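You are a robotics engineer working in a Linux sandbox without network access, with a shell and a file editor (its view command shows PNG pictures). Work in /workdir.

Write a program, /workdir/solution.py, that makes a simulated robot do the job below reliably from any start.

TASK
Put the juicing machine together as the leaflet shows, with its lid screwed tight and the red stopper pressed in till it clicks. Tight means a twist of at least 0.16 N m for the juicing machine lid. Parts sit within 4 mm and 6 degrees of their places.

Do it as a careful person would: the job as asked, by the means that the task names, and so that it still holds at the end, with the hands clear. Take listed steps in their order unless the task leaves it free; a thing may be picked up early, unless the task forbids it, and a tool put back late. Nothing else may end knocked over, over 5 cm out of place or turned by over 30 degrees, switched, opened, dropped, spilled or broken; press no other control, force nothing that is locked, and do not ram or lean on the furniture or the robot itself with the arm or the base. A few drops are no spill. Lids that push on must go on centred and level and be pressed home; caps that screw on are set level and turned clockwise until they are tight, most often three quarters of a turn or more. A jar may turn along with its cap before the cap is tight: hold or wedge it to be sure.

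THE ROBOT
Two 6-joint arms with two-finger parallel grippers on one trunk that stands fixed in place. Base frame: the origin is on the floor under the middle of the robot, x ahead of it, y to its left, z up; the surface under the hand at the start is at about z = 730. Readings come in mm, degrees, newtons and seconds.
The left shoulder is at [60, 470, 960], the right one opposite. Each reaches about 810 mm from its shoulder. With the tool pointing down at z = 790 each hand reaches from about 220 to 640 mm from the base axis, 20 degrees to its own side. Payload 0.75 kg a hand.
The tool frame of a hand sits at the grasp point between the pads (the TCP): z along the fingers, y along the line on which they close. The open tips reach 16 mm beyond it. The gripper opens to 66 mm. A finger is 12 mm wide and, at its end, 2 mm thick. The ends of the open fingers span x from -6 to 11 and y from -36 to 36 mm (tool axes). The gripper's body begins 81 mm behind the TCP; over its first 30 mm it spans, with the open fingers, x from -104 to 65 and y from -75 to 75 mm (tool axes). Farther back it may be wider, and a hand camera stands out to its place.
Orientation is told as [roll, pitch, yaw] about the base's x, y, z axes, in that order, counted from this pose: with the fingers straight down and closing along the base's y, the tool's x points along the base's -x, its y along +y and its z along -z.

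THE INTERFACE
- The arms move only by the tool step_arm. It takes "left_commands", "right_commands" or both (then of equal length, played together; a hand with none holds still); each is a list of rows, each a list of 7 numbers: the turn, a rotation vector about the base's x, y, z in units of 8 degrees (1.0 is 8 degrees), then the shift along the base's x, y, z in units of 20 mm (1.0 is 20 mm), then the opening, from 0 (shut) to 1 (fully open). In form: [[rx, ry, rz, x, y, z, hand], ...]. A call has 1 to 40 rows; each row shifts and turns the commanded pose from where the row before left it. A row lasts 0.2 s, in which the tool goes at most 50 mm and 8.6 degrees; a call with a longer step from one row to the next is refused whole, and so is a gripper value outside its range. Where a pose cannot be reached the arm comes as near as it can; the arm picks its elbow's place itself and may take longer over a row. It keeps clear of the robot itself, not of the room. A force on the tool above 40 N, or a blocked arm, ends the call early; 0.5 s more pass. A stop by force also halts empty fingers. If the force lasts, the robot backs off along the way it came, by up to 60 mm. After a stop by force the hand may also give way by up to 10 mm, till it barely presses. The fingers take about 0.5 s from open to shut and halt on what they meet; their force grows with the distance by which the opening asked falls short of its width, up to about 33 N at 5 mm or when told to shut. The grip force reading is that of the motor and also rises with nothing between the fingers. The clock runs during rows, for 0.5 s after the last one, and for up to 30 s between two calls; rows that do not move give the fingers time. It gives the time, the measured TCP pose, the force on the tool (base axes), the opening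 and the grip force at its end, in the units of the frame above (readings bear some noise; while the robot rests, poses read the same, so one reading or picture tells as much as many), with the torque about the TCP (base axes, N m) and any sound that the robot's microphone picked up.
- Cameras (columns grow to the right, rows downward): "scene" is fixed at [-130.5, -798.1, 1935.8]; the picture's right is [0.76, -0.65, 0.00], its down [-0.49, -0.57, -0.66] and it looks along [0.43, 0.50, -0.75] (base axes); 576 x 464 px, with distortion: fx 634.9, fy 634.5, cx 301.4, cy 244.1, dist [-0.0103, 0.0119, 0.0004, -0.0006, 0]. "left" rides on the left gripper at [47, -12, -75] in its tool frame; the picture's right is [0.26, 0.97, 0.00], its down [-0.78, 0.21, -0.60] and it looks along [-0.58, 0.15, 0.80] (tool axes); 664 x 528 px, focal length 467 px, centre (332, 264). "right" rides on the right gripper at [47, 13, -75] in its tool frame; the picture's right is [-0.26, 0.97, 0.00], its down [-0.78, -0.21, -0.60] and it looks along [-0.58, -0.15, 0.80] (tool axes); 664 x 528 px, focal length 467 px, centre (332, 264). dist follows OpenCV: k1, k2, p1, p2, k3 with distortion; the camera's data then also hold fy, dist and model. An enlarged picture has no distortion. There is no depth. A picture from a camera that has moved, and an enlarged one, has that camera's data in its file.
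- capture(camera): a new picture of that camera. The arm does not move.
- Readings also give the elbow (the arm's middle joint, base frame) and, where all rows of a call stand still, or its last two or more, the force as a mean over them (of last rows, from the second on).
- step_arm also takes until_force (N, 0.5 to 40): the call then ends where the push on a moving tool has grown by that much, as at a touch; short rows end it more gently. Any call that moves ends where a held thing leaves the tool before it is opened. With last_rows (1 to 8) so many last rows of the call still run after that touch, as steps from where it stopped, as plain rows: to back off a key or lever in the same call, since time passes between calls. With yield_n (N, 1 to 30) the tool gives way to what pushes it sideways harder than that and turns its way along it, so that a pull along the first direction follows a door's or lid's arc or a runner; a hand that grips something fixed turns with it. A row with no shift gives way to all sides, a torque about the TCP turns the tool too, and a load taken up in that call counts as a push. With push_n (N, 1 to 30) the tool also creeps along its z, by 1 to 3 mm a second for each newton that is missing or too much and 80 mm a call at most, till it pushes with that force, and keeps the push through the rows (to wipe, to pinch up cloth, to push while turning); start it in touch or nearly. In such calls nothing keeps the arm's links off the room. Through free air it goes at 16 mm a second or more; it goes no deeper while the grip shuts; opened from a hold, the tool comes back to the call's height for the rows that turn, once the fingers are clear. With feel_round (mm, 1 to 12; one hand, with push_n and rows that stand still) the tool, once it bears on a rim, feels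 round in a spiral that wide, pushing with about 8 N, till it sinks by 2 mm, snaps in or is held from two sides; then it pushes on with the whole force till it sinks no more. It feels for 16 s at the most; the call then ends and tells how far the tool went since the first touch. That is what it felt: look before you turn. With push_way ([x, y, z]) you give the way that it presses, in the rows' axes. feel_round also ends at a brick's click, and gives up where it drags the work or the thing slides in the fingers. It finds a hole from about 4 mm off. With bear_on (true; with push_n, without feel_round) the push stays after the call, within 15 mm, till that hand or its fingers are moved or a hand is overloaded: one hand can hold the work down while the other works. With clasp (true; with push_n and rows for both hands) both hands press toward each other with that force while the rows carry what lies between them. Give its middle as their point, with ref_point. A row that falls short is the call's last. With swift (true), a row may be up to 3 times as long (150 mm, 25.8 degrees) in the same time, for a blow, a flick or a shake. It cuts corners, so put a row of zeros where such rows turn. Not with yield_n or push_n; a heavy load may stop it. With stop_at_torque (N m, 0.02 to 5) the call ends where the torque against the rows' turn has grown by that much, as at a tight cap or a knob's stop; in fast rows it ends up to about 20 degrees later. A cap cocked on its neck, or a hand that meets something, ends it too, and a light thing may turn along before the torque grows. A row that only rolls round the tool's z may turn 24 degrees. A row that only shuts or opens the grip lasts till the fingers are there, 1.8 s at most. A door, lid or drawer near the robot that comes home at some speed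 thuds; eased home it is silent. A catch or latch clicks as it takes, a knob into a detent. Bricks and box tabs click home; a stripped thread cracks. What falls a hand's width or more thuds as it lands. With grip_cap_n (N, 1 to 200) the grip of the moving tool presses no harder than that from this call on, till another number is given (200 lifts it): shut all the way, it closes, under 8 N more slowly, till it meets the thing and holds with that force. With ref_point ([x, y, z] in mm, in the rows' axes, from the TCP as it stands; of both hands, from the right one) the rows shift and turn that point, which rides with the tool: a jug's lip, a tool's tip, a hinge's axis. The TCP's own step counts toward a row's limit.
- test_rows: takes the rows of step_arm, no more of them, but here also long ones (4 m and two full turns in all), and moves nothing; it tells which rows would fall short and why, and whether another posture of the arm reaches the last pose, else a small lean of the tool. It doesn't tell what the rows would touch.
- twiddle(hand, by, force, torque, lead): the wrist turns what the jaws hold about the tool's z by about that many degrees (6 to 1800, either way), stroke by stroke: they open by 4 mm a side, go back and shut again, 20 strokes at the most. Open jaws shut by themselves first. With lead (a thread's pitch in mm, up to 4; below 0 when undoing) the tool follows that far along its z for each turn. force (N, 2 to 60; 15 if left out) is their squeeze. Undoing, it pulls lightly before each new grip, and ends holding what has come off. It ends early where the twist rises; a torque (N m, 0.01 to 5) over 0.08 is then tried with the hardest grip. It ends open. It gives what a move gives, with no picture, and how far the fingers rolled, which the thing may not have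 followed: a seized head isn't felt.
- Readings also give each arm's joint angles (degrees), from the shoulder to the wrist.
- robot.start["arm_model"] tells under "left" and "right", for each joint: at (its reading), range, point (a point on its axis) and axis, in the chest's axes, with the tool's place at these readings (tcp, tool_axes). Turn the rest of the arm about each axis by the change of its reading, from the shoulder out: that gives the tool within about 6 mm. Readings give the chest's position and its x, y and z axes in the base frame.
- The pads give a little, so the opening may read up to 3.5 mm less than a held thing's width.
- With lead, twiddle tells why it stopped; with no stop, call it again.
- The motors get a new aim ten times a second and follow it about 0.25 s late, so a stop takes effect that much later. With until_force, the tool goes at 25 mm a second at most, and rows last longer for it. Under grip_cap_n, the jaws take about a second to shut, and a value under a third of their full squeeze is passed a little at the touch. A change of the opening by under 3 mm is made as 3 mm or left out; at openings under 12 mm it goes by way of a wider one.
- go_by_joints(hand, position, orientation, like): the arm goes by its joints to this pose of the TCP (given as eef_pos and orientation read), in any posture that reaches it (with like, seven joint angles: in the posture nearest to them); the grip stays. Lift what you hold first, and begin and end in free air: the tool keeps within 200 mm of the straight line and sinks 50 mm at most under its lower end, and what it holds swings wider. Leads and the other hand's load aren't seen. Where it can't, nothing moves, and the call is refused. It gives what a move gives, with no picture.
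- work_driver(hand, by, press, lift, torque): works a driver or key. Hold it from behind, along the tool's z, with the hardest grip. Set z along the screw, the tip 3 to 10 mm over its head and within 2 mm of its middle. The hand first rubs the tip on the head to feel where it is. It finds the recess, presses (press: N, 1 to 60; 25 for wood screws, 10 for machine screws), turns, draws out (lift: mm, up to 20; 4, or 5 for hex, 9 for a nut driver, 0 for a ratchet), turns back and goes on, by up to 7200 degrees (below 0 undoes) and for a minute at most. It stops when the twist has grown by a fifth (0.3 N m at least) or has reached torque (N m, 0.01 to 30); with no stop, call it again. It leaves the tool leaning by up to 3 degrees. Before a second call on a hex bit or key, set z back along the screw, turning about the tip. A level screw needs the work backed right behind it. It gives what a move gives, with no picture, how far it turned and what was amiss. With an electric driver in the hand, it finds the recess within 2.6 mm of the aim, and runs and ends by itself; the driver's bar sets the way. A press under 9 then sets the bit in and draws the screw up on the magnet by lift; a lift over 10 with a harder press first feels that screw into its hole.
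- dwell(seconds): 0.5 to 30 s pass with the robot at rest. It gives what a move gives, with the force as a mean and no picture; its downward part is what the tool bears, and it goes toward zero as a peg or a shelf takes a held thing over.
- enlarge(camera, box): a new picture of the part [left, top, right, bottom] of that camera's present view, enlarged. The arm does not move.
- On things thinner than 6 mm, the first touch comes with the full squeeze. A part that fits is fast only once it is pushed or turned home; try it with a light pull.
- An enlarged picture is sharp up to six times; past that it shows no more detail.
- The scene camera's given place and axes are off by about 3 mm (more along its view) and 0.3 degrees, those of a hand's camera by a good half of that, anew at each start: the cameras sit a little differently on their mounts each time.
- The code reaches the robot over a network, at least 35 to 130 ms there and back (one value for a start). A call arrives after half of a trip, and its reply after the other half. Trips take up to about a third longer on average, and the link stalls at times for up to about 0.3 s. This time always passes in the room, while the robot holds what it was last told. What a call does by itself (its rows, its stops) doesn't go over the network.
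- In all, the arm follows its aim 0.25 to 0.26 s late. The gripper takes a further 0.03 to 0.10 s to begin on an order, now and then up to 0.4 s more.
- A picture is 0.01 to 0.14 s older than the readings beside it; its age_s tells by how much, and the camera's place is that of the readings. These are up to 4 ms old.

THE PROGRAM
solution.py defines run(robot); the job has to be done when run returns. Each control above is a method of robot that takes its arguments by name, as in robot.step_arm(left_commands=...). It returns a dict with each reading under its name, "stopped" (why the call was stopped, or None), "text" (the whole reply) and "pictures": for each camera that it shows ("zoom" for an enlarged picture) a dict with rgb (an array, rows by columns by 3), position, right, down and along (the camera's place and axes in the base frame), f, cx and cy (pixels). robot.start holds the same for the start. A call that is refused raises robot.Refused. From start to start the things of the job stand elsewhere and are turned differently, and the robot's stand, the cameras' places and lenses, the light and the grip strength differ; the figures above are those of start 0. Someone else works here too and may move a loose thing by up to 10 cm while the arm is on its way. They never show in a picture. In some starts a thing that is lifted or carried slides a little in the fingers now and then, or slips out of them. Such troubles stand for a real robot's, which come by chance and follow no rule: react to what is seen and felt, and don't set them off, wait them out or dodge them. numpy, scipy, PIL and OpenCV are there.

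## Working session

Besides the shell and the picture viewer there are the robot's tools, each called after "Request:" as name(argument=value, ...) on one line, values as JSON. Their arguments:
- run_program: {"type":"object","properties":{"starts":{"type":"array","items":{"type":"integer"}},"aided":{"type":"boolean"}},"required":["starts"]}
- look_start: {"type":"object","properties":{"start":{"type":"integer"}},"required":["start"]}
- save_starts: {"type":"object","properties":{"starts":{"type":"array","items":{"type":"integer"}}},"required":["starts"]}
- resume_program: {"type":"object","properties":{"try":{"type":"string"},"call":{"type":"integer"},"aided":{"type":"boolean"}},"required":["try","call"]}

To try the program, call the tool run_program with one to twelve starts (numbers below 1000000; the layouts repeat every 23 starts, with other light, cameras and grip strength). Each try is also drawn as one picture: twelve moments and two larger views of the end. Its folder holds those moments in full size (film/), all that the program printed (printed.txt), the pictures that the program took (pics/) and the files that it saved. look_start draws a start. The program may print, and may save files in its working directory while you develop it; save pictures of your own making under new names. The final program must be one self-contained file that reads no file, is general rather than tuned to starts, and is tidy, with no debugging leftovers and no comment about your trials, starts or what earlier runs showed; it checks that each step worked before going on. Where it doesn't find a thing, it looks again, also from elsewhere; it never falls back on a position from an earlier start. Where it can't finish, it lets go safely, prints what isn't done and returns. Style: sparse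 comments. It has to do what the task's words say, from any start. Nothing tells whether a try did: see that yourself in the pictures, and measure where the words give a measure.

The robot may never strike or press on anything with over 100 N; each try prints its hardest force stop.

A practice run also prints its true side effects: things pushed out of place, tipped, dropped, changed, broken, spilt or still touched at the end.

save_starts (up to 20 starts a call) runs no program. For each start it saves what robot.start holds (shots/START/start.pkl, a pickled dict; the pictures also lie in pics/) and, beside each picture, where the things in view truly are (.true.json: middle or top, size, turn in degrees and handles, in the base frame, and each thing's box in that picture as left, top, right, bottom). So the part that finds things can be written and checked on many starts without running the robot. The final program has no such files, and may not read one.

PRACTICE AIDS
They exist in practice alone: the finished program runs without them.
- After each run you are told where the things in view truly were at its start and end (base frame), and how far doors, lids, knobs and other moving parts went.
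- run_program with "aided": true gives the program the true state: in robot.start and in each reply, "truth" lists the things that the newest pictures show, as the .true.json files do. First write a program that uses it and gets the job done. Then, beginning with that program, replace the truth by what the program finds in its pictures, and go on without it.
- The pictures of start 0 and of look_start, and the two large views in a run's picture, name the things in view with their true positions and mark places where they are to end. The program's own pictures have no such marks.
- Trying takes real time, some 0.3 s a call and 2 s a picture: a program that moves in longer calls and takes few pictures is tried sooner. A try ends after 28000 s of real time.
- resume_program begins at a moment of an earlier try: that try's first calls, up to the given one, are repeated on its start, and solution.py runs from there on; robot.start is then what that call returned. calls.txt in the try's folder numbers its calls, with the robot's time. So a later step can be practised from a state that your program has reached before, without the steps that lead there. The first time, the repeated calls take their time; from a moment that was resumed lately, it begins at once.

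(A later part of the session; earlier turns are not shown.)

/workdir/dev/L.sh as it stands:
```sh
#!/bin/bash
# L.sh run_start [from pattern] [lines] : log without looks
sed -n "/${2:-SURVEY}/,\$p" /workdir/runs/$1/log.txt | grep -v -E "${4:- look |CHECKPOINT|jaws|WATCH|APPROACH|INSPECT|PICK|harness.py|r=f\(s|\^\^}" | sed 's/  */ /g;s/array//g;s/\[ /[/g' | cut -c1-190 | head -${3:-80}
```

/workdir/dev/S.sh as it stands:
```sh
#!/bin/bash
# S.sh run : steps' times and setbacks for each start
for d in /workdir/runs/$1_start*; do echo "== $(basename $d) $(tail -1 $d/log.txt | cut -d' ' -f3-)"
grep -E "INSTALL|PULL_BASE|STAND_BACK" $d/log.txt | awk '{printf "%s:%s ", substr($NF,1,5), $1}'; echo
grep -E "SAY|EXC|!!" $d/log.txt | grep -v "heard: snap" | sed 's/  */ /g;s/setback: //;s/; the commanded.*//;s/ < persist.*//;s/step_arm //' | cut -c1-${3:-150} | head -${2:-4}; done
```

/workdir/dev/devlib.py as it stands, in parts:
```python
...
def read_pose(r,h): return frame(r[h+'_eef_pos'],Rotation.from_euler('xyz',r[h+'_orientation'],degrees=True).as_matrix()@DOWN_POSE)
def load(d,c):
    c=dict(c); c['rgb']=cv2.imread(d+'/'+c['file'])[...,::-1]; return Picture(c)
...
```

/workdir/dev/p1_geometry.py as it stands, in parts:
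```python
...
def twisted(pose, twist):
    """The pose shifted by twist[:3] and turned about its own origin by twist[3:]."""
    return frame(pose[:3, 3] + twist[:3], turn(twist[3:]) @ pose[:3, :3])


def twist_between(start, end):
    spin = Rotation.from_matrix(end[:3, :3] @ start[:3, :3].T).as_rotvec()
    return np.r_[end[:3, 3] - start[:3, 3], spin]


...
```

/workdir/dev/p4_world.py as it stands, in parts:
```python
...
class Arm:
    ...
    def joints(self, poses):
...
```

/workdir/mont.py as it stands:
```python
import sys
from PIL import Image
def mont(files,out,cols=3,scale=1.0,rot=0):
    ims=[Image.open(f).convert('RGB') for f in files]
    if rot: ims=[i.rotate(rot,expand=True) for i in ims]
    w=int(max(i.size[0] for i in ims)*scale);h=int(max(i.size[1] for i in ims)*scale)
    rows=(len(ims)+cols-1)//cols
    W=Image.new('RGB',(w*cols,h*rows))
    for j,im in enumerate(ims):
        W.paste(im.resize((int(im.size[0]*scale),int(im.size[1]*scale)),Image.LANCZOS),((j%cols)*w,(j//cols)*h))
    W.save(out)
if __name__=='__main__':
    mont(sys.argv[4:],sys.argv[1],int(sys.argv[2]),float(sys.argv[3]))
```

```bash
cd /workdir; dev/S.sh 041 5 170
```

```text
== 041_start1 #506 cpu 74 mem 336
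PULL_:126 cup:181 cup:242 beake:283 beake:340 beake:386 beake:441 beake:489 beake:533 
 242 #188 SAY the cup is not seated install:568
 340 #281 SAY the beaker is not seated install:568
 386 #327 SAY the beaker is not seated install:568
 441 #370 SAY the beaker is not seated install:568
 489 #415 SAY the beaker is not seated install:568
== 041_start13 #800 cpu 108 mem 337
PULL_:32 cup:82 beake:148 sieve:203 bowl:260 seal:319 cage:416 strai:484 auger:535 lid:602 hoppe:721 pushe:785 stopp:844 STAND:929 
 413 #360 !! stopped in row 3 (right hand): the force on the tool passed its limit at 40 N (the readings are from after the stop)
 709 #611 !! stopped in row 7 (right hand): the torque grew by the amount asked
== 041_start16 cpu 118 mem 332
PULL_:137 cup:178 cup:236 beake:294 sieve:350 bowl:406 seal:466 cage:561 strai:622 auger:674 lid:738 hoppe:844 pushe:894 stopp:949 stopp:969 STAND:1054 
 52 #30 SAY the seal is not where it was approach:233 < pick:239 < move:472 < make_room:459
 216 #157 !! None ['right hand out of reach, approached as far as the arm can: row 26 (row 26: the arm is stretched; short by 18.0 mm and 3.0 degrees)']
 216 #157 SAY the right arm was out of reach check:217 < travel:212 < lower:292 < bring:529 < install:562
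 558 #457 !! stopped in row 3 (left hand): the force on the tool passed its limit at 41 N (the readings are from after the stop)
 832 #693 !! stopped in row 8 (left hand): the torque grew by the amount asked
== 041_start2 cpu 120 mem 326
PULL_:134 cup:186 cup:242 beake:293 sieve:344 bowl:407 seal:470 cage:562 strai:638 auger:684 auger:766 lid:813 hoppe:906 pushe:954 stopp:1036 STAND:1104 
 87 #53 SAY the seal is not where it was approach:229 < pick:239 < move:472 < make_room:464
 222 #159 !! None ['right hand out of reach, approached as far as the arm can: row 28 (row 28: the arm is stretched; short by 13.0 mm and 1.0 degrees)']
 222 #159 SAY the right arm was out of reach check:217 < travel:212 < lower:292 < bring:529 < install:562
 559 #462 !! stopped in row 3 (left hand): the force on the tool passed its limit at 44 N (the readings are from after the stop)
 766 #659 SAY the auger is not seated install:568
== 041_start3 #870 cpu 111 mem 332
PULL_:31 cup:88 beake:144 sieve:198 bowl:248 seal:308 cage:434 strai:493 strai:544 auger:596 lid:690 hoppe:796 pushe:848 stopp:904 STAND:985 
 523 #462 !! None ['right hand out of reach, approached as far as the arm can: row 31 (row 31: joint 5 at its end (1 is at the shoulder); short by 20.0 mm and 5.0 degrees
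 523 #462 SAY the right arm was out of reach check:217 < travel:212 < lower:292 < bring:529 < install:562
 785 #686 !! stopped in row 11 (right hand): the torque grew by the amount asked
== 041_start4 #587 cpu 104 mem 350
PULL_:84 cup:130 beake:188 sieve:234 bowl:282 seal:337 cage:431 strai:491 auger:545 lid:614 lid:690 lid:690 lid:690 lid:690 lid:690 
 690 #582 !! None ['right hand out of reach, approached as far as the arm can: row 10 (row 10: the arm is stretched; short by 2.0 mm and 4.0 degrees)']
 690 #582 SAY the right arm was out of reach check:217 < roll_to:378 < screw:401 < tighten:550 < install:570
 690 #583 SAY no free way for the right hand travel:213 < approach:226 < screw:399 < tighten:550 < install:570
 690 #584 SAY no free way for the right hand travel:213 < approach:226 < screw:399 < tighten:550 < install:570
 690 #585 SAY no free way for the right hand travel:213 < approach:226 < screw:399 < tighten:550 < install:570
== 041_start6 #819 cpu 108 mem 325
PULL_:33 cup:80 beake:137 sieve:198 bowl:278 seal:338 cage:434 cage:470 strai:529 auger:594 lid:665 hoppe:775 pushe:829 stopp:895 STAND:979 
 466 #389 !! stopped in row 6 (right hand): the held thing left the tool
 466 #389 SAY the right arm was stopped in row 6 (right hand): the held thing left the tool
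 760 #626 !! stopped in row 9 (right hand): the torque grew by the amount asked
== 041_start7 cpu 139 mem 334
PULL_:114 cup:158 beake:220 sieve:267 bowl:322 bowl:357 seal:417 seal:524 cage:614 strai:672 auger:735 auger:809 lid:856 hoppe:960 pushe:1010 stopp:1069 stopp:1133 stopp:1138 stopp:1152 STAND:1223 
 352 #292 !! stopped in row 6 (left hand): the held thing left the tool
 352 #292 SAY the left arm was stopped in row 6 (left hand): the held thing left the tool
 499 #458 SAY the left hand falls short reach:204 < lower:304 < bring:529 < install:562
 809 #735 SAY the auger is not seated install:568
 949 #855 !! stopped in row 10 (left hand): the torque grew by the amount asked
== 041_start8 #808 cpu 104 mem 329
PULL_:31 cup:78 beake:134 sieve:191 bowl:245 seal:318 cage:414 strai:471 auger:528 lid:588 hoppe:695 pushe:756 stopp:820 STAND:914 
 681 #600 !! stopped in row 9 (right hand): the torque grew by the amount asked
== 041_start9 #760 cpu 103 mem 336
PULL_:31 cup:77 beake:134 sieve:186 bowl:247 seal:303 cage:398 strai:454 auger:507 lid:576 hoppe:680 pushe:743 stopp:804 STAND:882 
 668 #576 !! stopped in row 7 (right hand): the torque grew by the amount asked
```

```bash
cd /workdir; dev/L.sh 041_start1 "PULL_BASE" 60 "CHECKPOINT|jaws|WATCH|APPROACH|INSPECT|PICK|nudge|reach" | cut -c1-175
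```

```text
 126 #80 PULL_BASE
 126 #80 pull [-250. -12. 0.] 1.1 base [617.5 53.5 730. ] 5.4 true [612. 56.] 6.0 [([-0.9, 0.8, -3.2]), ([1.8, 0.7, 0.3])]
 130 #83 look right base:54 beake:93 left:43 right:87 bowl:65 hoppe:64 auger:79
 135 #85 look left left:52 right:43 base:46
 135 #86 look scene base:44 beake:36 cup:45 sieve:64 bowl:95 strai:63 auger:49 hoppe:81 left:57 right:29 cage:48
 135 #86 free base 0.46 in base [-38.3 0. ] z 0.0 | true in base [-37.5 0. ] z [0. 186.] tilt 0 yaw 0
 140 #91 look left base:45 left:46 right:37
 140 #92 look scene base:44 beake:37 cup:49 sieve:65 bowl:75 cage:48 strai:64 auger:51 hoppe:82 left:48 right:30
 140 #92 free base 0.45 in base [-38.2 0. ] z 0.0 | true in base [-37.5 0. ] z [0. 186.] tilt 0 yaw 0
 148 #98 pull [-250. -12. 0.] 1.0 base [618.6 53.3 729.1] 5.5 true [612. 56.] 6.0 [([-1.1, 0.5, 2.1]), ([1.6, 2.6, -1. ])]
 150 #100 look scene beake:38 cage:52 strai:76 auger:54 hoppe:82 left:68 right:24 base:45
 150 #101 look right base:54 beake:89 bowl:60 auger:77 hoppe:57 left:45 right:83
 150 #101 pull [-235. -12. 0.] 1.0 base [605.7 53. 729.2] 2.5 true [599. 55.] 3.0 [([17.6, -2.4, -6.7]), ([0.8, 1.8, -1. ])]
 152 #103 look scene beake:36 cage:52 strai:84 auger:50 hoppe:82 left:71 right:26 base:44
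 152 #104 look right base:42 beake:93 bowl:52 auger:78 hoppe:62 left:40 right:88
 152 #104 pull [-210. 0. 0.] 1.0 base [583.9 49.5 729. ] 0.6 true [574. 50.] 2.0 [([15.6, 2.1, -5.5]), ([0.4, 0.2, -0.1])]
 155 #106 look scene beake:40 cage:53 strai:87 auger:55 hoppe:83 left:74 right:28 base:45
 155 #107 look right base:53 beake:91 bowl:50 auger:79 hoppe:70 left:40 right:87
 155 #107 pull [-190. 0. 0.] 0.6 base [561.4 45.4 729.1] -0.7 true [556. 47.] 0.0 [([17. , -1.3, -6.6]), ([0.4, 0.2, -0.4])]
 157 #109 look scene beake:41 sieve:72 cage:53 auger:52 hoppe:86 left:75 right:30 base:45
 157 #110 look right base:54 beake:92 bowl:49 auger:75 hoppe:64 left:39 right:88
 157 #110 pull [-170. 0. 0.] 0.7 base [539.7 45.1 729.1] -0.9 true [534. 46.] 0.0 [([14.2, 1.1, -5.4]), ([1.1, 0.1, 0.1])]
 160 #112 look scene beake:43 sieve:67 cage:53 auger:53 hoppe:90 left:75 right:31 base:45 pushe:53
 160 #113 look right base:53 beake:92 bowl:50 auger:76 left:44 right:87
 160 #113 pull [-145. 0. 0.] 0.7 base [517.5 44.4 729.1] -1.0 true [510. 45.] 0.0 [([12.6, 1.4, -6.7]), ([0.5, 0.7, 0.2])]
 162 #115 look scene beake:45 sieve:69 cage:52 auger:56 pushe:50 left:78 right:33 base:45
 162 #116 look right base:48 beake:91 bowl:65 auger:94 left:50 right:87
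 162 #116 pull [-125. 0. 0.] 0.7 base [495.6 43.5 729. ] -1.5 true [488. 44.] 0.0 [([14.3, 0.3, -8.1]), ([1.6, 1.5, -0.5])]
 164 #118 look scene beake:44 cup:82 sieve:69 cage:50 auger:60 pushe:56 left:73 right:34 base:44
 164 #119 look right base:48 beake:92 bowl:123 auger:102 left:54 right:87
 164 #119 pull [-100. 5. 0.] 0.8 base [472.8 42.9 729. ] -1.3 true [466. 43.] 0.0 [([12.7, 0.1, -7.6]), ([0.9, 0.6, -0.6])]
 166 #121 look scene beake:45 sieve:71 cage:55 auger:63 pushe:56 left:72 right:36 base:44
 166 #122 look right base:50 beake:94 hoppe:66 left:46 right:87
 166 #122 pull [-80. 0. 0.] 0.7 base [451.7 44. 729. ] -1.6 true [444. 43.] -1.0 [([12.8, -0.4, -8.5]), ([0.8, 0.6, 0.4])]
 169 #124 look scene beake:47 sieve:71 cage:69 auger:63 pushe:51 left:58 right:36 base:44
 169 #125 look right base:51 beake:94 bowl:44 hoppe:52 left:17 right:87
 169 #125 pull [-60. 0. 0.] 0.7 base [429.7 43.3 729. ] -1.5 true [423. 42.] -1.0 [([11.4, 0.7, -8.2]), ([0.7, 1. , -0.6])]
 171 #127 look scene beake:45 sieve:69 auger:48 pushe:50 left:59 right:37 base:44
 171 #128 look right base:50 beake:96 bowl:48 auger:52 hoppe:67 left:25 right:85
 171 #128 pull [-35. 3. 0.] 0.8 base [408.9 42.6 729.1] -1.7 true [401. 41.] -1.0 [([12.7, -2.7, -9.9]), ([0.6, 0.5, -0.3])]
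 173 #130 look scene beake:45 sieve:64 pushe:53 left:60 right:39 base:44
 173 #131 look right base:47 beake:103 bowl:58 auger:60 hoppe:67 left:29 right:85
 173 #131 pull [-15. 1. 0.] 0.6 base [386.1 44.2 729. ] -1.5 true [377. 42.] -1.0 [([12.7, 0.9, -8.2]), ([0.5, 0.9, -0.3])]
 176 #133 look scene beake:56 sieve:61 pushe:54 left:64 right:40 base:43
 176 #134 look right base:49 beake:100 bowl:63 auger:69 hoppe:66 left:32 right:87
 176 #134 pull [-0. -0. 0.] 0.7 base [370.2 42.9 729.1] -1.8 true [363. 41.] -1.0 [([13.4, -1.6, -9.9]), ([0.6, 1. , 0. ])]
 181 #138 look right beake:100 bowl:63 auger:67 hoppe:71 left:33 right:87 base:52
 181 #139 look scene base:39 beake:44 sieve:74 cage:65 auger:64 pushe:57 left:53 right:31 seal:59
 181 #139 free base 0.52 in base [-38.2 -0. ] z 0.0 | true in base [-37.5 0. ] z [0. 186.] tilt 0 yaw 0
 181 #139 INSTALL cup
 185 #141 look right sieve:70 cage:68 strai:66 right:59 cup:68
 185 #142 look right sieve:72 cage:70 strai:67 right:62 cup:67
 185 #142 choose cup cost 0.0 z at pick [0.05 -0.05 -1. ] put [0.03 0.06 -1. ] [248. 82. 834.]
 193 #145 look left base:4 beake:61 seal:14 cage:4 strai:49 pushe:81 left:55 right:45
 199 #147 look right sieve:79 right:65 cup:83 stopp:74
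 199 #148 look scene beake:55 cup:71 sieve:79 strai:62 right:53
 199 #148 free cup 0.83 in base [176.1 -421.3] z 6.8 | true in base [104.6 -380.1] z [5. 100.] tilt 0 yaw 2
 204 #153 look right cup:78 sieve:79 right:64
 204 #154 look scene beake:59 cup:70 sieve:79 strai:65 right:57
 204 #154 free cup 0.78 in base [176. -421.3] z 6.9 | true in base [104.6 -380.1] z [5. 100.] tilt 0 yaw 2
```

```bash
cd /workdir; dev/L.sh 041_start7 "INSTALL stopper" 60 " look |CHECKPOINT|WATCH|APPROACH|INSPECT|PICK|reach" | cut -c1-175
```

```text
1069 #967 INSTALL stopper
1074 #970 choose stopper cost 1.8 z at pick [-0.58 -0.26 -0.77] put [0.65 -0.29 -0.7 ] [258. -5. 912.]
1076 #971 jaws 66.0 -> 65.5 0.1
1082 #976 free stopper 0.43 in base [86.5 -458.9] z 15.8 | true in base [104.5 -452.3] z [3. 30.] tilt 90 yaw 27
1084 #977 jaws 42 -> 42.0 0.1
1086 #980 free stopper 0.42 in base [86.7 -458.9] z 15.8 | true in base [104.5 -452.3] z [3. 30.] tilt 90 yaw 27
1089 #982 jaws 0 -> 19.3 33.4
1091 #985 held stopper 0.37 in base [88.2 -458. ] z 43.5 F [3.5 2. -2.5] | true in base [105.4 -451.3] z [31. 58.] tilt 90 yaw 26
1091 #985 LOWER right
1099 #989 held stopper 0.33 in base [-87.6 -58.4] z 183.0 off 5.0 z 32.1 tilt 3.0 F [-1.4 -4. 1.2] | true in base [-84.6 -58.3] z [195. 229.] tilt 176 yaw -94
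1103 #995 held stopper 0.41 in base [-93. -57.4] z 170.4 off 0.8 z 19.6 tilt 0.7 F [1.2 1.8 -1.1] | true in base [-90.7 -57.9] z [183. 216.] tilt 179 yaw -93
1108 #1000 nudge right z 200.5 [0.1 0. -2.2] [-0.6 0.3 -0.3] [0.2 4.7 -0.9]
1109 #1001 nudge right z 197.3 [0.5 -0.2 -2.1] [-0.2 0.2 0. ] [-0.4 -3. 0.1]
1110 #1002 nudge right z 194.1 [0.4 -0.2 -1.9] [-0.3 0.1 -0.3] [0.2 1.4 1. ]
1111 #1003 nudge right z 190.5 [0.3 -0.2 -1.3] [-0.2 0.1 -0.8] [0.9 2. 0.4]
1112 #1004 nudge right z 188.8 [-0.5 0.2 -2.6] [-0.3 0.6 -0.4] [-0.2 -4.8 0.3]
1113 #1005 nudge right z 186.0 [-0.2 0.5 -2.7] [-0.2 0.6 -0.1] [0.3 -4.9 0.2]
1114 #1006 nudge right z 184.0 [-0.2 -0.1 -3.8] [-0.5 1.1 -0.5] [-1.4 3.7 8.6]
1115 #1007 nudge right z 184.1 [-0.4 -0.2 -6.8] [-0.4 0.4 -0.1] [0.5 -5.4 4.3]
1116 #1011 held stopper 0.50 in base [-92. -56.9] z 153.1 off 1.9 z 2.2 tilt 0.7 F [1.4 2.7 0.1] | true in base [-89.7 -57.8] z [166. 199.] tilt 179 yaw -93
1116 #1011 RELEASE right
1118 #1012 jaws 42 -> 42.0 0.1
1120 #1013 LOCATE stopper
1120 #1016 free stopper 0.53 in base [-92. -57.7] z 152.2 off 1.4 z 1.3 tilt 0.9 | true in base [-89.7 -57.8] z [166. 198.] tilt 180 yaw -93
1120 #1016 PRESS stopper
1125 #1022 free stopper 0.47 in base [-91.9 -57.7] z 152.2 off 1.5 z 1.3 tilt 1.0 | true in base [-89.7 -57.8] z [166. 198.] tilt 180 yaw -93
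1127 #1023 jaws 8 -> 8.1 0.1
1133 #1028 INSTALL stopper
1133 #1028 PRESS stopper
1135 #1033 free stopper 0.47 in base [-91.8 -57.5] z 151.9 off 1.7 z 1.4 tilt 1.2 | true in base [-89.7 -57.8] z [164. 197.] tilt 178 yaw -94
1137 #1034 jaws 8 -> 9.8 4.9
1138 #1035 !! step_arm stopped in row 2 (right hand): the force on the tool passed its limit at 49 N (the readings are from after the stop); the commanded pose is now the meas
1138 #1035 INSTALL stopper
1138 #1035 PRESS stopper
1138 #1039 free stopper 0.34 in base [-91.7 -57.3] z 152.0 off 1.9 z 1.2 tilt 1.1 | true in base [-88.8 -56.7] z [166. 198.] tilt 178 yaw -94
1140 #1040 jaws 8 -> 8.7 2.2
1145 #1045 strain -3.0 z 211.0 [1.7 -0.7] [-5. -8.5 24.4]
1147 #1046 strain -4.5 z 210.8 [1.8 -0.7] [-5.5 -7.6 26.3]
1148 #1047 strain -6.0 z 210.6 [2. -0.6] [-5.6 -8.8 28.4]
1149 #1048 strain -7.5 z 210.5 [2. -0.7] [-5.8 -6.7 33.5]
1152 #1050 LOCATE stopper
1152 #1053 free stopper 0.00 in base [-91.7 -57.3] z 150.8 off 1.8 z -0.1 tilt 1.1 | true in base [-91.6 -58.9] z [162. 202.] tilt 160 yaw -94
1152 #1056 free stopper 0.31 in base [-90.5 -57.2] z 152.9 off 4.2 z 2.0 tilt 5.7 | true in base [-91.6 -58.9] z [162. 202.] tilt 160 yaw -94
1152 #1056 SAY setback: the stopper is not seated install:568 < persist:600
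1152 #1056 INSTALL stopper
1152 #1056 choose stopper cost 2.7 z at pick [0.89 0.19 -0.41] put [0.73 -0.47 -0.5 ] [256. -4. 910.]
1166 #1061 free stopper 0.41 in base [-92. -56.7] z 153.0 off 3.3 z 2.0 tilt 5.9 | true in base [-91.6 -58.9] z [162. 202.] tilt 164 yaw -85
1168 #1062 jaws 42 -> 42.3 0.0
1169 #1065 free stopper 0.30 in base [-91.9 -56.6] z 153.0 off 3.3 z 2.0 tilt 6.1 | true in base [-91.6 -58.9] z [162. 202.] tilt 164 yaw -85
1177 #1071 jaws 0 -> 20.2 33.1
1179 #1074 held stopper 0.31 in base [-91.9 -56.8] z 183.5 off 3.0 z 32.5 tilt 5.3 F [-0.2 -0.3 -2.8] | true in base [-91.7 -57.9] z [193. 230.] tilt 167 yaw -88
1179 #1074 LOWER right
1183 #1078 held stopper 0.37 in base [-93.1 -56.9] z 186.4 off 0.8 z 35.4 tilt 5.4 F [-0.4 -6.6 0.4] | true in base [-93.7 -57.1] z [197. 233.] tilt 170 yaw -132
1186 #1083 held stopper 0.32 in base [-92.3 -58. ] z 172.1 off 0.8 z 21.2 tilt 0.4 F [0.6 7.4 -1.7] | true in base [-91.6 -58.9] z [183. 218.] tilt 174 yaw -133
1189 #1085 nudge right z 196.2 [0.4 0.3 1.1] [-0.3 -0.1 -0.1] [-0.1 6.8 -1.8]
1190 #1086 nudge right z 193.7 [0.2 0.8 -0.5] [-0.5 -0.1 -0.1] [-0.3 6.2 -1.2]
1191 #1087 nudge right z 192.0 [0.2 1.5 -1.9] [-0.5 -0.1 -0.1] [0.3 -1.4 2. ]
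1192 #1088 nudge right z 190.7 [-0.1 0.8 -3.6] [-0.7 0. -0.2] [0.2 0.7 1.7]
1193 #1089 nudge right z 185.1 [0.1 1.9 -1. ] [-0.1 0.1 -0. ] [-0.2 -0.5 2.5]
1194 #1090 nudge right z 185.1 [0.1 1.8 -4. ] [-0.1 0.1 0.1] [-1.6 0.1 5.9]
```

```bash
cd /workdir; ls runs/041_start7/o09[67]*.jpg runs/041_start7/o098*.jpg | tr '\n' ' '; python3 mont.py /tmp/a.png 3 0.7 runs/041_start7/o0969.jpg runs/041_start7/o0970.jpg runs/041_start7/o0975.jpg runs/041_start7/o0979.jpg runs/041_start7/o0987.jpg runs/041_start7/o0988.jpg; dev/L.sh 041_start1 "INSTALL cup" 8 "CHECKPOINT" | cut -c1-150;  python3 - <<'E'
import pickle,numpy as np
c=pickle.load(open('/workdir/runs/041_start1/calls.pkl','rb'))
for i in range(134,146):
    k,a,r=c[i]
    if k=='step_arm': print(i+1,list(a),len(list(a.values())[0]),r['time'],r.get('left_eef_pos'),r.get('left_force'),r.get('right_eef_pos'))
E
```

```text
runs/041_start7/o0960.jpg runs/041_start7/o0961.jpg runs/041_start7/o0962.jpg runs/041_start7/o0965.jpg runs/041_start7/o0966.jpg runs/041_start7/o0967.jpg runs/041_start7/o0969.jpg runs/041_start7/o0970.jpg runs/041_start7/o0973.jpg runs/041_start7/o0975.jpg runs/041_start7/o0976.jpg runs/041_start7/o0979.jpg runs/041_start7/o0980.jpg runs/041_start7/o0984.jpg runs/041_start7/o0985.jpg runs/041_start7/o0987.jpg runs/041_start7/o0988.jpg runs/041_start7/o0989.jpg  181 #139 INSTALL cup
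 181 #139 INSPECT right cup
 185 #141 look right sieve:70 cage:68 strai:66 right:59 cup:68
 185 #142 look right sieve:72 cage:70 strai:67 right:62 cup:67
 185 #142 choose cup cost 0.0 z at pick [0.05 -0.05 -1. ] put [0.03 0.06 -1. ] [248. 82. 834.]
 185 #142 WATCH left cup
 187 #143 jaws 66.0 -> 66.0 0.1
 193 #145 look left base:4 beake:61 seal:14 cage:4 strai:49 pushe:81 left:55 right:45
135 ['left_commands'] 4 177.5 [308.0, 56.3, 896.1] [3.9, -7.1, -7.2] [294.9, -111.8, 980.4]
136 ['left_commands'] 2 178.8 [307.5, 57.0, 896.6] [1.7, -2.4, -2.2] [294.9, -111.8, 980.4]
137 ['left_commands'] 7 180.8 [307.6, 57.8, 950.4] [-0.6, -0.6, -2.4] [294.9, -111.8, 980.5]
140 ['right_commands'] 13 184.8 [307.9, 57.2, 952.1] [-0.2, -1.0, -1.4] [420.9, -370.6, 975.7]
143 ['left_commands'] 2 187.3 [307.0, 57.2, 953.0] [0.3, 0.1, -1.1] [421.2, -370.6, 976.0]
144 ['left_commands'] 24 192.9 [101.0, 207.8, 902.7] [-0.3, -2.7, -1.1] [421.8, -370.7, 976.3]
146 ['right_commands'] 26 199.2 [101.3, 208.9, 902.1] [-0.7, -2.8, 0.1] [495.7, -350.3, 882.3]
```

View /tmp/a.png

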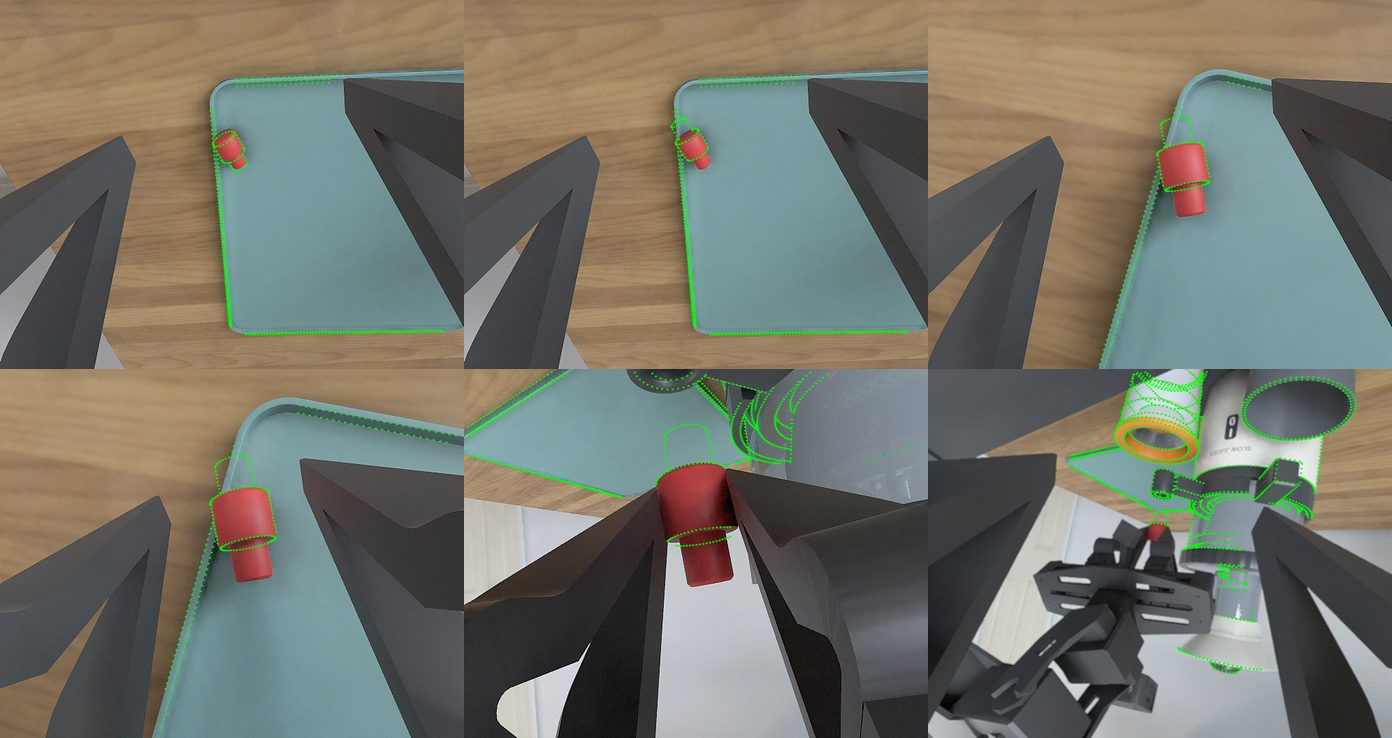

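```bash
cd /workdir; cat > /tmp/r.py <<'E'
import sys; sys.path.insert(0,'/workdir/dev')
from harness import *
for run,n in (('041_start16',157),('041_start3',462),('041_start4',582)):
    c=pickle.load(open('/workdir/runs/%s/calls.pkl'%run,'rb')); _,old=pickle.load(open('/workdir/runs/%s/ck_end.pkl'%run,'rb'))
    k,a,r=c[n-1]; h='left' if 'left_commands' in a else 'right'; arm=old.world.arms[h]
    prev=[x for x in c[:n-1] if x[0]=='step_arm'][-1][2]; p=read_pose(prev,h)
    print(run,h,'offsets',arm.offsets.round(1),'start',arm.joints(p).round(1),prev[h+'_joint angles'])
    for i,row in enumerate(a[h+'_commands']):
        row=np.array(row); p=twisted(p,np.r_[row[3:6]*20,row[:3]*8*DEG])
        if i%3==1 and i>6: print(i+1,p[:3,3].round(),arm.joints(p).round(1))
    print('end',r[h+'_eef_pos'],r[h+'_joint angles'],arm.joints(read_pose(r,h)).round(1))
E
python3 /tmp/r.py; dev/L.sh 041_start2 "PRESS seal" 24 " look |CHECKPOINT|WATCH|APPROACH|INSPECT|PICK|jaws" | cut -c1-140
```

```text
041_start16 right offsets [-0.1 -0.1  0.5  1.4 -1.3 -0.6] start [ 14.5  57.3  47.4  -1.5  90.4 -15.8] [14.5, 46.1, 0.0, 58.5, -1.5, 90.5, -15.8]
8 [ 502. -250.  997.] [ 26.3  48.6  35.3   0.5 105.8  14.4]
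11 [ 472. -205. 1038.] [ 32.3  45.9  31.8   1.2 108.9  30.1]
14 [ 436. -138. 1038.] [ 40.7  46.   31.4   1.9 105.9  51.7]
17 [ 391.  -78. 1040.] [ 48.9  46.   31.1   2.5 102.8  72.9]
20 [ 337.  -26. 1043.] [57.  45.7 30.9  3.  99.8 93.6]
23 [ 276.   18. 1048.] [ 64.9  45.6  30.6   3.4  96.9 114. ]
26 [ 209.   53. 1054.] [ 72.7  45.3  30.2   3.8  94.2 134. ]
29 [219.  87. 994.] [ 72.6  53.5  27.4   4.2  88.4 135.8]
32 [238. 105. 941.] [ 71.3  57.6  30.3   4.6  79.4 133.6]
35 [237. 104. 856.] [ 71.3  61.   39.9   4.9  68.2 132.3]
end [230.4, 49.4, 1052.5] [71.1, 47.9, 0.0, 15.4, 2.3, 112.1, 130.0] [ 71.   61.    0.5   2.4 114.1 130.1]
041_start3 right offsets [ 0.5 -0.1  0.2 -0.8 -1.1  1.3] start [ 13.   49.6  69.  -31.3  64.5 -44.7] [13.0, 38.4, 0.0, 80.2, -31.3, 64.6, -44.7]
8 [ 563. -390.  872.] [ 16.6  48.7  61.  -20.5  73.7 -15. ]
11 [ 557. -362.  889.] [ 18.2  48.3  57.6 -15.8  77.8  -1.5]
14 [ 550. -333.  908.] [ 19.9  47.8  54.1 -10.9  82.   12.5]
17 [ 539. -302.  929.] [21.6 47.3 50.4 -5.8 86.4 27.2]
20 [ 525. -270.  952.] [23.5 46.8 46.6 -0.5 91.1 42.7]
23 [ 507. -237.  980.] [25.5 46.2 42.6  5.1 96.1 59. ]
26 [ 484. -206. 1011.] [ 27.6  45.5  38.3  11.1 101.4  76.5]
29 [ 454. -177. 1046.] [ 29.9  44.8  33.8  17.5 107.2  95.3]
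32 [ 430. -142. 1058.] [ 32.7  46.6  29.7  24.1 109.8 115. ]
35 [ 418.  -87. 1049.] [ 36.3  49.4  28.2  29.8 103.6 132.8]
38 [ 408.  -53. 1044.] [ 38.7  51.2  27.3  33.4  99.6 144.1]
end [452.6, -167.9, 1069.4] [30.6, 46.9, 0.0, 16.5, 21.7, 125.6, 108.7] [ 30.6  58.9   3.6  21.9 126.4 109.1]
041_start4 right offsets [ 0.6  0.1  0.7 -2.5  1.2 -1.7] start [ 55.   52.8  25.2   2.6 100.1   1.7] [54.9, 41.6, 0.0, 36.4, 2.6, 100.1, 1.6]
8 [ 365.  -20. 1008.] [ 54.9  59.2  13.2   3.  109.  -61.8]
11 [ 365.  -20. 1008.] [ 55.2  62.9   5.9   2.1 113.6 -85.6]
14 [ 365.  -20. 1008.] [  55.6   66.     0.     0.9  117.1 -109.5]
17 [ 365.  -20. 1008.] [  56.1   66.     0.    -0.5  117.1 -133.6]
20 [ 365.  -20. 1008.] [  56.4   65.9    0.    -1.5  116.9 -149.7]
end [369.5, -26.4, 1017.1] [53.5, 51.9, 0.0, 15.0, 4.9, 115.4, -72.7] [ 53.4  63.2   3.6   4.9 115.4 -72.6]
 535 #440 PRESS seal
 538 #445 free seal 0.69 in base [-0.3 -1.5] z 154.9 off 1.4 z 14.9 tilt 0.6 | true in base [2.5 -2. ] z [154. 174.] tilt 0 yaw 86
 544 #449 reach left [0.2 -0.2 0.4] [-0.2 -0.2 -0. ]
 545 #450 strain -3.0 z 191.0 [-0.1 -1.4] [1.7 -1.9 0.5]
 546 #451 strain -4.5 z 189.8 [-0.1 -1.4] [1.3 -2.6 11.9]
 547 #452 strain -6.0 z 189.8 [-0.1 -1.5] [-0.8 1.1 13. ]
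 549 #453 strain -7.5 z 189.8 [-0.1 -1.5] [-0.7 0.8 14.7]
 550 #454 strain -9.0 z 189.8 [-0.2 -1.4] [-3.1 5.3 15.8]
 551 #455 strain -10.5 z 189.8 [-0.3 -1.4] [-2.7 5.1 17. ]
 552 #456 strain -12.0 z 189.7 [-0.3 -1.6] [-2.7 1.5 20.8]
 553 #457 strain -13.5 z 189.6 [-0.4 -1.7] [0. 0.3 26.3]
 555 #458 strain -15.0 z 189.5 [-0.5 -1.8] [0.6 0. 27.5]
 556 #459 strain -16.5 z 189.4 [-0.5 -1.9] [-0.3 0.3 27.2]
 557 #460 strain -18.0 z 189.1 [-0.5 -2.1] [-1.1 2.9 30.7]
 558 #461 strain -19.5 z 177.1 [-0.8 -4.3] [1.3 -1.5 26.1]
 559 #462 !! step_arm stopped in row 3 (left hand): the force on the tool passed its limit at 44 N (the readings are from after the stop); t
 559 #462 strain -21.0 z 176.9 [-0.3 -4.2] [-1. 1.2 4.1]
 562 #464 LOCATE seal
 562 #467 free seal 0.69 in base [0.1 -0.1] z 140.8 off 0.6 z 0.8 tilt 2.9 | true in base [2.5 1. ] z [140. 163.] tilt 6 yaw 86
 562 #467 TRUTH seal: true in base [2.5 1. ] z [140. 163.] tilt 6 yaw 86;
 562 #467 INSTALL cage
 567 #470 choose cage cost 10.6 z at pick [0.11 0.39 -0.91] put [-0.21 0.36 -0.91] [314. 11. 944.]
 578 #476 free cage 0.71 in base [272.8 -210.2] z 5.1 | true in base [278.5 -206. ] z [5. 67.] tilt 0 yaw 8
 582 #479 reach right [0.9 0. 1.5] [0. -0.7 -0.2]
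```

```bash
cd /workdir; dev/L.sh 041_start2 "INSTALL auger" 100 " look |CHECKPOINT|WATCH|APPROACH|INSPECT|PICK|jaws|reach" | sed -n '6,62p' | cut -c1-140
```

```text
 713 #609 LOWER left
 724 #614 held auger 0.61 in base [4.7 -4. ] z 249.8 off 3.8 z 89.8 tilt 3.9 F [-3.6 5.1 -5.2] | true in base [7.5 -3. ] z [246. 331.] tilt 
 734 #624 held auger 0.66 in base [-0.2 -1. ] z 192.6 off 1.0 z 32.6 tilt 0.4 F [-3.1 4.3 -3.6] | true in base [2.5 0. ] z [191. 273.] tilt 
 740 #629 nudge left z 262.6 [-0.7 0. -0.3] [-0.1 -0.1 0.1] [1. -0.3 -0.9]
 740 #630 nudge left z 259.5 [-0.7 -0.1 -0.2] [-0.1 -0.1 0.2] [2.2 -1.4 1.8]
 742 #631 nudge left z 258.0 [-2.3 -0.8 -1.7] [0.1 -0.3 -0.2] [1.2 -0.2 5.6]
 742 #632 nudge left z 258.0 [-2.4 -0.1 -4.7] [0.4 -0.1 -0.4] [1. -0.4 9.1]
 744 #633 nudge left z 258.1 [-1.8 1.6 -4.8] [0.4 0.1 0.3] [1.5 -1.4 10.4]
 744 #634 nudge left z 258.3 [-1.3 0.7 -5. ] [1.1 0.5 0.3] [2.9 -5.4 6.1]
 745 #635 nudge left z 258.4 [-1.3 0.8 -5.1] [0.8 0.6 0.2] [2.2 -1.8 8.7]
 746 #636 nudge left z 258.5 [-1.3 1.1 -5.2] [1.1 0.7 -0. ] [1.6 -2.4 10.8]
 747 #637 nudge left z 258.4 [-1.2 1. -5.1] [1.1 0.9 -0. ] [1.2 -1.4 11.8]
 748 #638 nudge left z 258.0 [-0.8 1.5 -4.7] [0.7 1.1 0. ] [1.9 -2.5 13.2]
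 749 #639 nudge left z 257.8 [-1.3 1.7 -4.5] [1.1 1.1 -0.1] [1.8 -3.1 12.7]
 750 #640 nudge left z 257.6 [-0.9 0.5 -4.3] [0.7 1.3 0.1] [2.1 -3.1 13.2]
 751 #641 nudge left z 257.7 [-1.1 0.4 -7.4] [0.9 1.2 0. ] [-2.5 3. 9.7]
 752 #642 nudge left z 257.6 [-1.2 0.3 -7.3] [0.6 1.1 0.4] [0.8 -0.9 10.6]
 753 #643 nudge left z 257.7 [-0.7 0.7 -7.4] [0.8 1.6 0.2] [0.2 -0.7 14.4]
 754 #644 nudge left z 257.4 [-1.3 0.4 -7.1] [0.7 1. -0. ] [-1.8 2.3 8.2]
 755 #645 nudge left z 249.4 [0. -0.7 1. ] [0.1 1.1 -0.2] [2.3 -2.7 2.2]
 756 #646 nudge left z 247.2 [-0.2 -0.8 -0.8] [0.3 1.1 -0.4] [1.1 -1.5 6.2]
 757 #647 nudge left z 244.2 [-0.5 -0.3 -0.8] [-0.3 0.7 -0.4] [-0.5 1.6 2.1]
 758 #648 nudge left z 241.4 [-0.6 -0.3 -1. ] [-0.2 0.8 -0.4] [2.6 -2.9 7.5]
 759 #649 nudge left z 239.2 [-0.7 -0.3 -1.8] [-0.1 0.8 -0.6] [1. -3.3 9.7]
 760 #650 nudge left z 239.1 [-0.7 -0.5 -4.7] [0.6 1.1 -0.5] [1.7 -2.1 11.9]
 761 #654 held auger 0.82 in base [-0.6 0.1] z 163.1 off 0.2 z 3.1 tilt 1.1 F [3. -4. 3.5] | true in base [1.5 0. ] z [162. 243.] tilt 1 yaw
 761 #654 RELEASE left
 766 #656 LOCATE auger
 766 #659 free auger 0.81 in base [-0. 0.4] z 162.7 off 0.2 z 2.7 tilt 0.9 | true in base [2.5 0. ] z [161. 243.] tilt 1 yaw 174
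 766 #659 SAY setback: the auger is not seated install:568 < persist:600
 766 #659 INSTALL auger
 766 #659 choose auger cost 0.2 z at pick [0.21 -0.01 -0.98] put [-0.06 -0.21 -0.98] [360. 44. 968.]
 770 #663 free auger 0.76 in base [0. -0.] z 162.6 off 0.6 z 2.6 tilt 0.9 | true in base [2.5 0. ] z [161. 243.] tilt 1 yaw 174
 775 #668 free auger 0.87 in base [0. -0.] z 162.6 off 0.7 z 2.6 tilt 0.9 | true in base [2.5 0. ] z [161. 243.] tilt 1 yaw 174
 780 #673 held auger 0.74 in base [-1.1 1. ] z 185.2 off 1.0 z 25.2 tilt 1.5 F [0. -0.5 -4.3] | true in base [1.5 2. ] z [184. 266.] tilt 2 
 780 #673 LOWER left
 786 #677 held auger 0.61 in base [-2.7 0.6] z 247.9 off 5.5 z 87.9 tilt 3.9 F [-4.6 4.6 -4.6] | true in base [-0.5 1. ] z [244. 329.] tilt 
 795 #686 held auger 0.65 in base [-1.4 0.8] z 192.3 off 1.6 z 32.3 tilt 0.2 F [1.7 -1.2 -3.3] | true in base [0.5 1. ] z [191. 272.] tilt 1
 801 #691 nudge left z 263.3 [0.4 -1.4 2.3] [0.3 0.3 0.1] [4. -4.9 -0.2]
 802 #692 nudge left z 258.3 [-0.6 -1. 2.1] [0.4 0.4 -0.2] [5.5 -5.4 -1.1]
 803 #693 nudge left z 253.8 [-0.5 -1.3 1.5] [0.4 0.5 -0.4] [4.7 -5.5 -0.5]
 804 #694 nudge left z 253.7 [-0.5 -1.4 -2.9] [0.5 0.5 -0.1] [0.5 1. -1. ]
 805 #695 nudge left z 250.8 [-0.5 -1.4 -2.9] [0.3 0.3 -0.1] [0.1 0.3 -0.6]
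 806 #696 nudge left z 241.3 [-0.1 -0.7 3.5] [0.7 0.4 0.1] [4.7 -4.7 5.1]
 807 #697 nudge left z 241.4 [-0.1 -0.7 -3.1] [0.7 0.4 0. ] [0.5 0.5 1.9]
 808 #698 nudge left z 241.3 [-0.2 -0.7 -6. ] [0.7 0.3 0. ] [2.6 -0.4 5.4]
 809 #702 held auger 0.92 in base [-0.5 0.5] z 162.8 off 0.4 z 2.8 tilt 1.1 F [4.5 -6.1 3.2] | true in base [1.5 0. ] z [161. 243.] tilt 1 y
 809 #702 RELEASE left
 813 #704 LOCATE auger
 813 #707 free auger 0.87 in base [0.2 0.9] z 162.3 off 0.2 z 2.3 tilt 1.3 | true in base [2.5 1. ] z [160. 243.] tilt 2 yaw 65
 813 #707 TRUTH auger: true in base [2.5 1. ] z [160. 243.] tilt 2 yaw 65;
 813 #707 INSTALL lid
 820 #711 choose lid cost 0.2 z at pick [0.1 -0.18 -0.98] put [-0.01 -0.21 -0.98] [360. 44. 1024.]
 826 #716 free lid 0.68 in base [85.4 470.4] z 7.6 | true in base [81.5 472. ] z [5. 86.] tilt 0 yaw -2
 830 #720 free lid 0.72 in base [85.4 470.4] z 7.6 | true in base [81.5 472. ] z [5. 86.] tilt 0 yaw -2
 836 #726 held lid 0.77 in base [83.8 469.6] z 33.7 F [1.2 0. -2.6] | true in base [79.5 471. ] z [31. 113.] tilt 0 yaw -2
 836 #726 LOWER left
```

```bash
cd /workdir; cat > /tmp/r.py <<'E'
import sys; sys.path.insert(0,'/workdir/dev')
from harness import *
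run,h,lo,hi=sys.argv[1],sys.argv[2],int(sys.argv[3]),int(sys.argv[4])
c=pickle.load(open('/workdir/runs/%s/calls.pkl'%run,'rb')); _,old=pickle.load(open('/workdir/runs/%s/ck_end.pkl'%run,'rb')); arm=old.world.arms[h]
st=pickle.load(open('/workdir/shots/%s/start.pkl'%run.split('start')[1],'rb')); p=read_pose(st,h)
for n,(k,a,r) in enumerate(c[:hi]):
    if k!='step_arm': continue
    for row in a.get(h+'_commands',[]):
        row=np.array(row); p=twisted(p,np.r_[row[3:6]*20,row[:3]*8*DEG])
    if r['stopped'] or 'out of reach' in r['text']: p=read_pose(r,h)
    if h+'_commands' in a and n>=lo:
        t=twist_between(read_pose(r,h),p); print(n+1,len(a[h+'_commands']),t[:3].round(1),(t[3:]/DEG).round(1),(arm.joints(p)-arm.joints(read_pose(r,h))).round(1),r[h+'_finger_gap'])
E
python3 /tmp/r.py 041_start16 right 0 158 | awk 'NR<8 || NR%3==0 || NR>52' | cut -c1-120
```

```text
2 11 [-2.1 -1.2 -0. ] [ 0.1 -1.   0. ] [ 0.7 -0.8  0.9 -1.1 -0.7  0.9] 66.1
14 9 [ 1.9 -0.3 -2.4] [-0.8 -0.7  0. ] [ 0.3  0.1  0.3 -1.  -0.7  0.4] 66.1
16 11 [ 0.6 -0.6 -2.3] [-0.4  0.2 -0.4] [-0.   0.3  0.  -0.2 -0.   0.3] 66.1
18 9 [-4.6 -1.1 -2.3] [-0.3 -0.2  0.7] [ 0.7 -0.7  1.2 -0.3 -0.5 -0. ] 66.1
20 9 [-0.5  1.  -3.1] [-0.3 -0.9  0.5] [ 0.9  0.2  0.5 -1.  -1.   0.9] 66.1
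24 24 [ 4.1  3.4 -4.5] [ 1.6 -0.1 -0.5] [-0.7  0.7 -0.1  1.5 -1.8 -1.2] 66.1
27 2 [ 3.2  2.9 -4.6] [ 1.4  0.1 -0.4] [-0.6  0.7 -0.1  1.5 -1.6 -1.3] 52.0
31 2 [ 0.8  0.4 -6. ] [ 1.   0.6 -0.1] [-0.7  0.9  0.   1.8 -1.2 -1.9] 66.1
39 2 [ 1.6  1.2 -5. ] [-0.7 -0.3  0.2] [ 0.4  1.2 -0.5 -0.9 -0.5  1. ] 52.0
44 2 [ 0.5  0.3 -6. ] [-0.9 -0.3 -0.2] [ 0.5  1.3 -0.5 -1.2 -0.4  1.8] 35.5
49 3 [ 0.6  1.7 -3.8] [1.3 0.6 0.1] [-0.4  0.3  0.4  1.7 -1.5 -1.6] 35.5
52 2 [ 5.4  8.5 14.1] [ 3.2 -0.5 -0.1] [-0.5 -1.5  0.1  1.5 -1.5 -1.4] 35.5
55 2 [ 2.7  4.2 -2.7] [ 1.8  0.2 -0. ] [-0.5  0.4  0.1  1.5 -1.9 -1.5] 35.6
58 2 [3.  4.3 5.6] [ 2.1  0.2 -0. ] [-0.6 -0.7  0.3  1.9 -1.3 -1.8] 52.2
91 2 [-0.9 -0.5  0.1] [-0.2 -0.4  0.3] [ 0.2 -0.4  0.5 -0.4 -0.4 -0.2] 66.1
140 9 [ 3.5  0.5 -0.3] [-0.7 -0.5  0.2] [ 0.3  0.6 -1.1 -0.8  0.2  0.2] 66.1
145 2 [3.9 3.1 0.7] [-0.8 -0.5  0.7] [ 0.6  0.8 -1.6 -0.9  0.6  0.1] 23.6
150 2 [ 3.4  2.2 -0.4] [-0.7 -0.6  0.2] [ 0.5  0.6 -1.  -0.8  0.1  0.5] 23.6
153 2 [ 7.1  1.6 13. ] [-0.6 -2.3  0.3] [ 0.4 -1.  -0.9 -1.1 -0.1  0.5] 2.5
158 3 [ 0.1  0.1 -0.3] [-0.  0. -0.] [-0.  -0.2  0.5 -0.  -0.3 -0. ] 2.5
```

```bash
cd /workdir; python3 /tmp/r.py 041_start16 right 143 157 | cut -c1-120; grep -E "#(14[4-9]|15[0-7]) " runs/041_start16/log.txt | grep -v look | sed 's/  */ /g' | cut -c1-120; python3 - <<'E'
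import pickle,numpy as np
c=pickle.load(open('/workdir/runs/041_start16/calls.pkl','rb'))
for i in range(148,154):
    k,a,r=c[i]
    if k=='step_arm': print(i+1,len(a['right_commands']),np.round(np.sum(a['right_commands'],0)[:6]*[8,8,8,20,20,20],1),r['right_eef_pos'],r['right_orientation'],r['right_force'])
print(c[152][2]['text'][:900])
E
```

```text
144 3 [ 1.1  1.  -4.5] [-1.1  0.   0.5] [ 0.5  0.9 -0.7 -1.   0.1  0.2] 23.6
145 2 [3.9 3.1 0.7] [-0.8 -0.5  0.7] [ 0.6  0.8 -1.6 -0.9  0.6  0.1] 23.6
146 2 [ 3.2  2.7 -0.1] [-0.6 -0.7  0.6] [ 0.5  0.4 -0.9 -0.8 -0.1  0.2] 23.6
149 6 [ 0.8  1.8 -5. ] [-1.1 -0.2  0.4] [ 0.6  0.7 -0.4 -1.  -0.3  0.6] 23.6
150 2 [ 3.4  2.2 -0.4] [-0.7 -0.6  0.2] [ 0.5  0.6 -1.  -0.8  0.1  0.5] 23.6
151 2 [ 4.8  1.4 11.6] [-0.7 -1.9  0.3] [ 0.5 -1.1 -0.4 -1.1 -0.1  0.6] 23.6
152 2 [ 7.   1.9 13.6] [-0.6 -2.3  0.3] [ 0.5 -1.1 -1.  -1.1 -0.   0.5] 23.6
153 2 [ 7.1  1.6 13. ] [-0.6 -2.3  0.3] [ 0.4 -1.  -0.9 -1.1 -0.1  0.5] 2.5
154 7 [ 6.4  1.5 16.5] [-0.6 -2.6  0.2] [ 0.4 -1.5 -0.9 -1.1 -0.   0.5] 2.5
157 37 [0. 0. 0.] [0. 0. 0.] [0. 0. 0. 0. 0. 0.] 2.5
 198 #146 reach right [-0.6 -1.2 -0.8] [-0.2 -0.9 -0.1]
 198 #148 free cup 0.71 in base [ 170.2 -357.4] z 7.3 | true in base [ 175.9 -356. ] z [ 5. 100.] tilt 0 yaw 4
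 204 #152 reach right [ 0.4 0.1 -0.3] [ 0.6 -0.8 -0.1]
 205 #153 jaws 0 -> 2.5 32.8
 207 #156 held cup 0.71 in base [ 165.8 -360.7] z 30.1 F [ 0.9 0.8 -3.3] | true in base [ 172.1 -359.3] z [ 26. 124.] ti
 207 #156 LOWER right
 216 #157 !! step_arm None ['right hand out of reach, approached as far as the arm can: row 26 (row 26: the arm is stret
 216 #157 SAY setback: the right arm was out of reach check:217 < travel:212 < lower:292 < bring:529 < install:562 < per
149 6 [ -0.6  -0.3   0.1  -2.6   0.  -31.8] [543.0, -350.1, 826.6] [2.9, 13.6, 31.1] [0.9, 0.4, -0.2]
150 2 [-0.2  0.4 -0.2 -0.  -0.2  4.5] [540.4, -350.7, 826.5] [2.8, 14.6, 31.0] [-5.2, -1.4, 0.3]
151 2 [ 0.1 -2.  -0.   2.6 -0.5  8.8] [541.5, -350.4, 823.3] [2.6, 13.9, 30.9] [8.0, 1.6, -1.5]
152 2 [-0.1  0.1 -0.   2.   0.2  7.7] [541.3, -350.7, 829.0] [2.7, 14.5, 30.9] [-0.4, 0.9, -1.3]
153 2 [0. 0. 0. 0. 0. 0.] [541.2, -350.4, 829.6] [2.7, 14.5, 30.9] [0.1, 0.1, 0.9]
154 7 [-0.1  0.1 -0.1 -1.  -0.3 30.4] [540.9, -350.5, 856.4] [2.8, 14.9, 30.9] [0.9, 0.8, -3.3]
time: 205.2
left_eef_pos: [197.6, 271.8, 953.8]
left_orientation: [-0.8, -17.7, -72.4]
left_force: [-0.1, -1.4, -0.2]
left_mean force: [0.8, -1.23, 0.03]
left_ft_torque: [0.02, -0.03, 0.01]
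left_finger_gap: 65.9
left_grasp_force: 0.0
left_joint angles: [48.9, -29.3, 0.0, 140.1, 9.6, 53.6, -28.4]
left_elbow: [-1.9, 541.0, 1250.9]
right_eef_pos: [541.2, -350.4, 829.6]
right_orientation: [2.7, 14.5, 30.9]
right_force: [0.1, 0.1, 0.9]
right_mean force: [0.2, 0.26, -0.81]
right_ft_torque: [0.02, -0.13, 0.01]
right_finger_gap: 2.5
right_grasp_force: 32.8
right_joint angles: [14.5, 47.7, 0.0, 60.8, -1.4, 86.2, -15.8]
right_elbow: [314.1, -404.0, 1118.0]
right joints allow a turn about the tool's z of: [190.0, -160.0]
chest position: [-0.0, -0.1, 960.0]
chest axes: [[1.0, 0.0, 0.0], [0.0, 1.0, 0.0], [0.0, 0.0, 1.0]]
```

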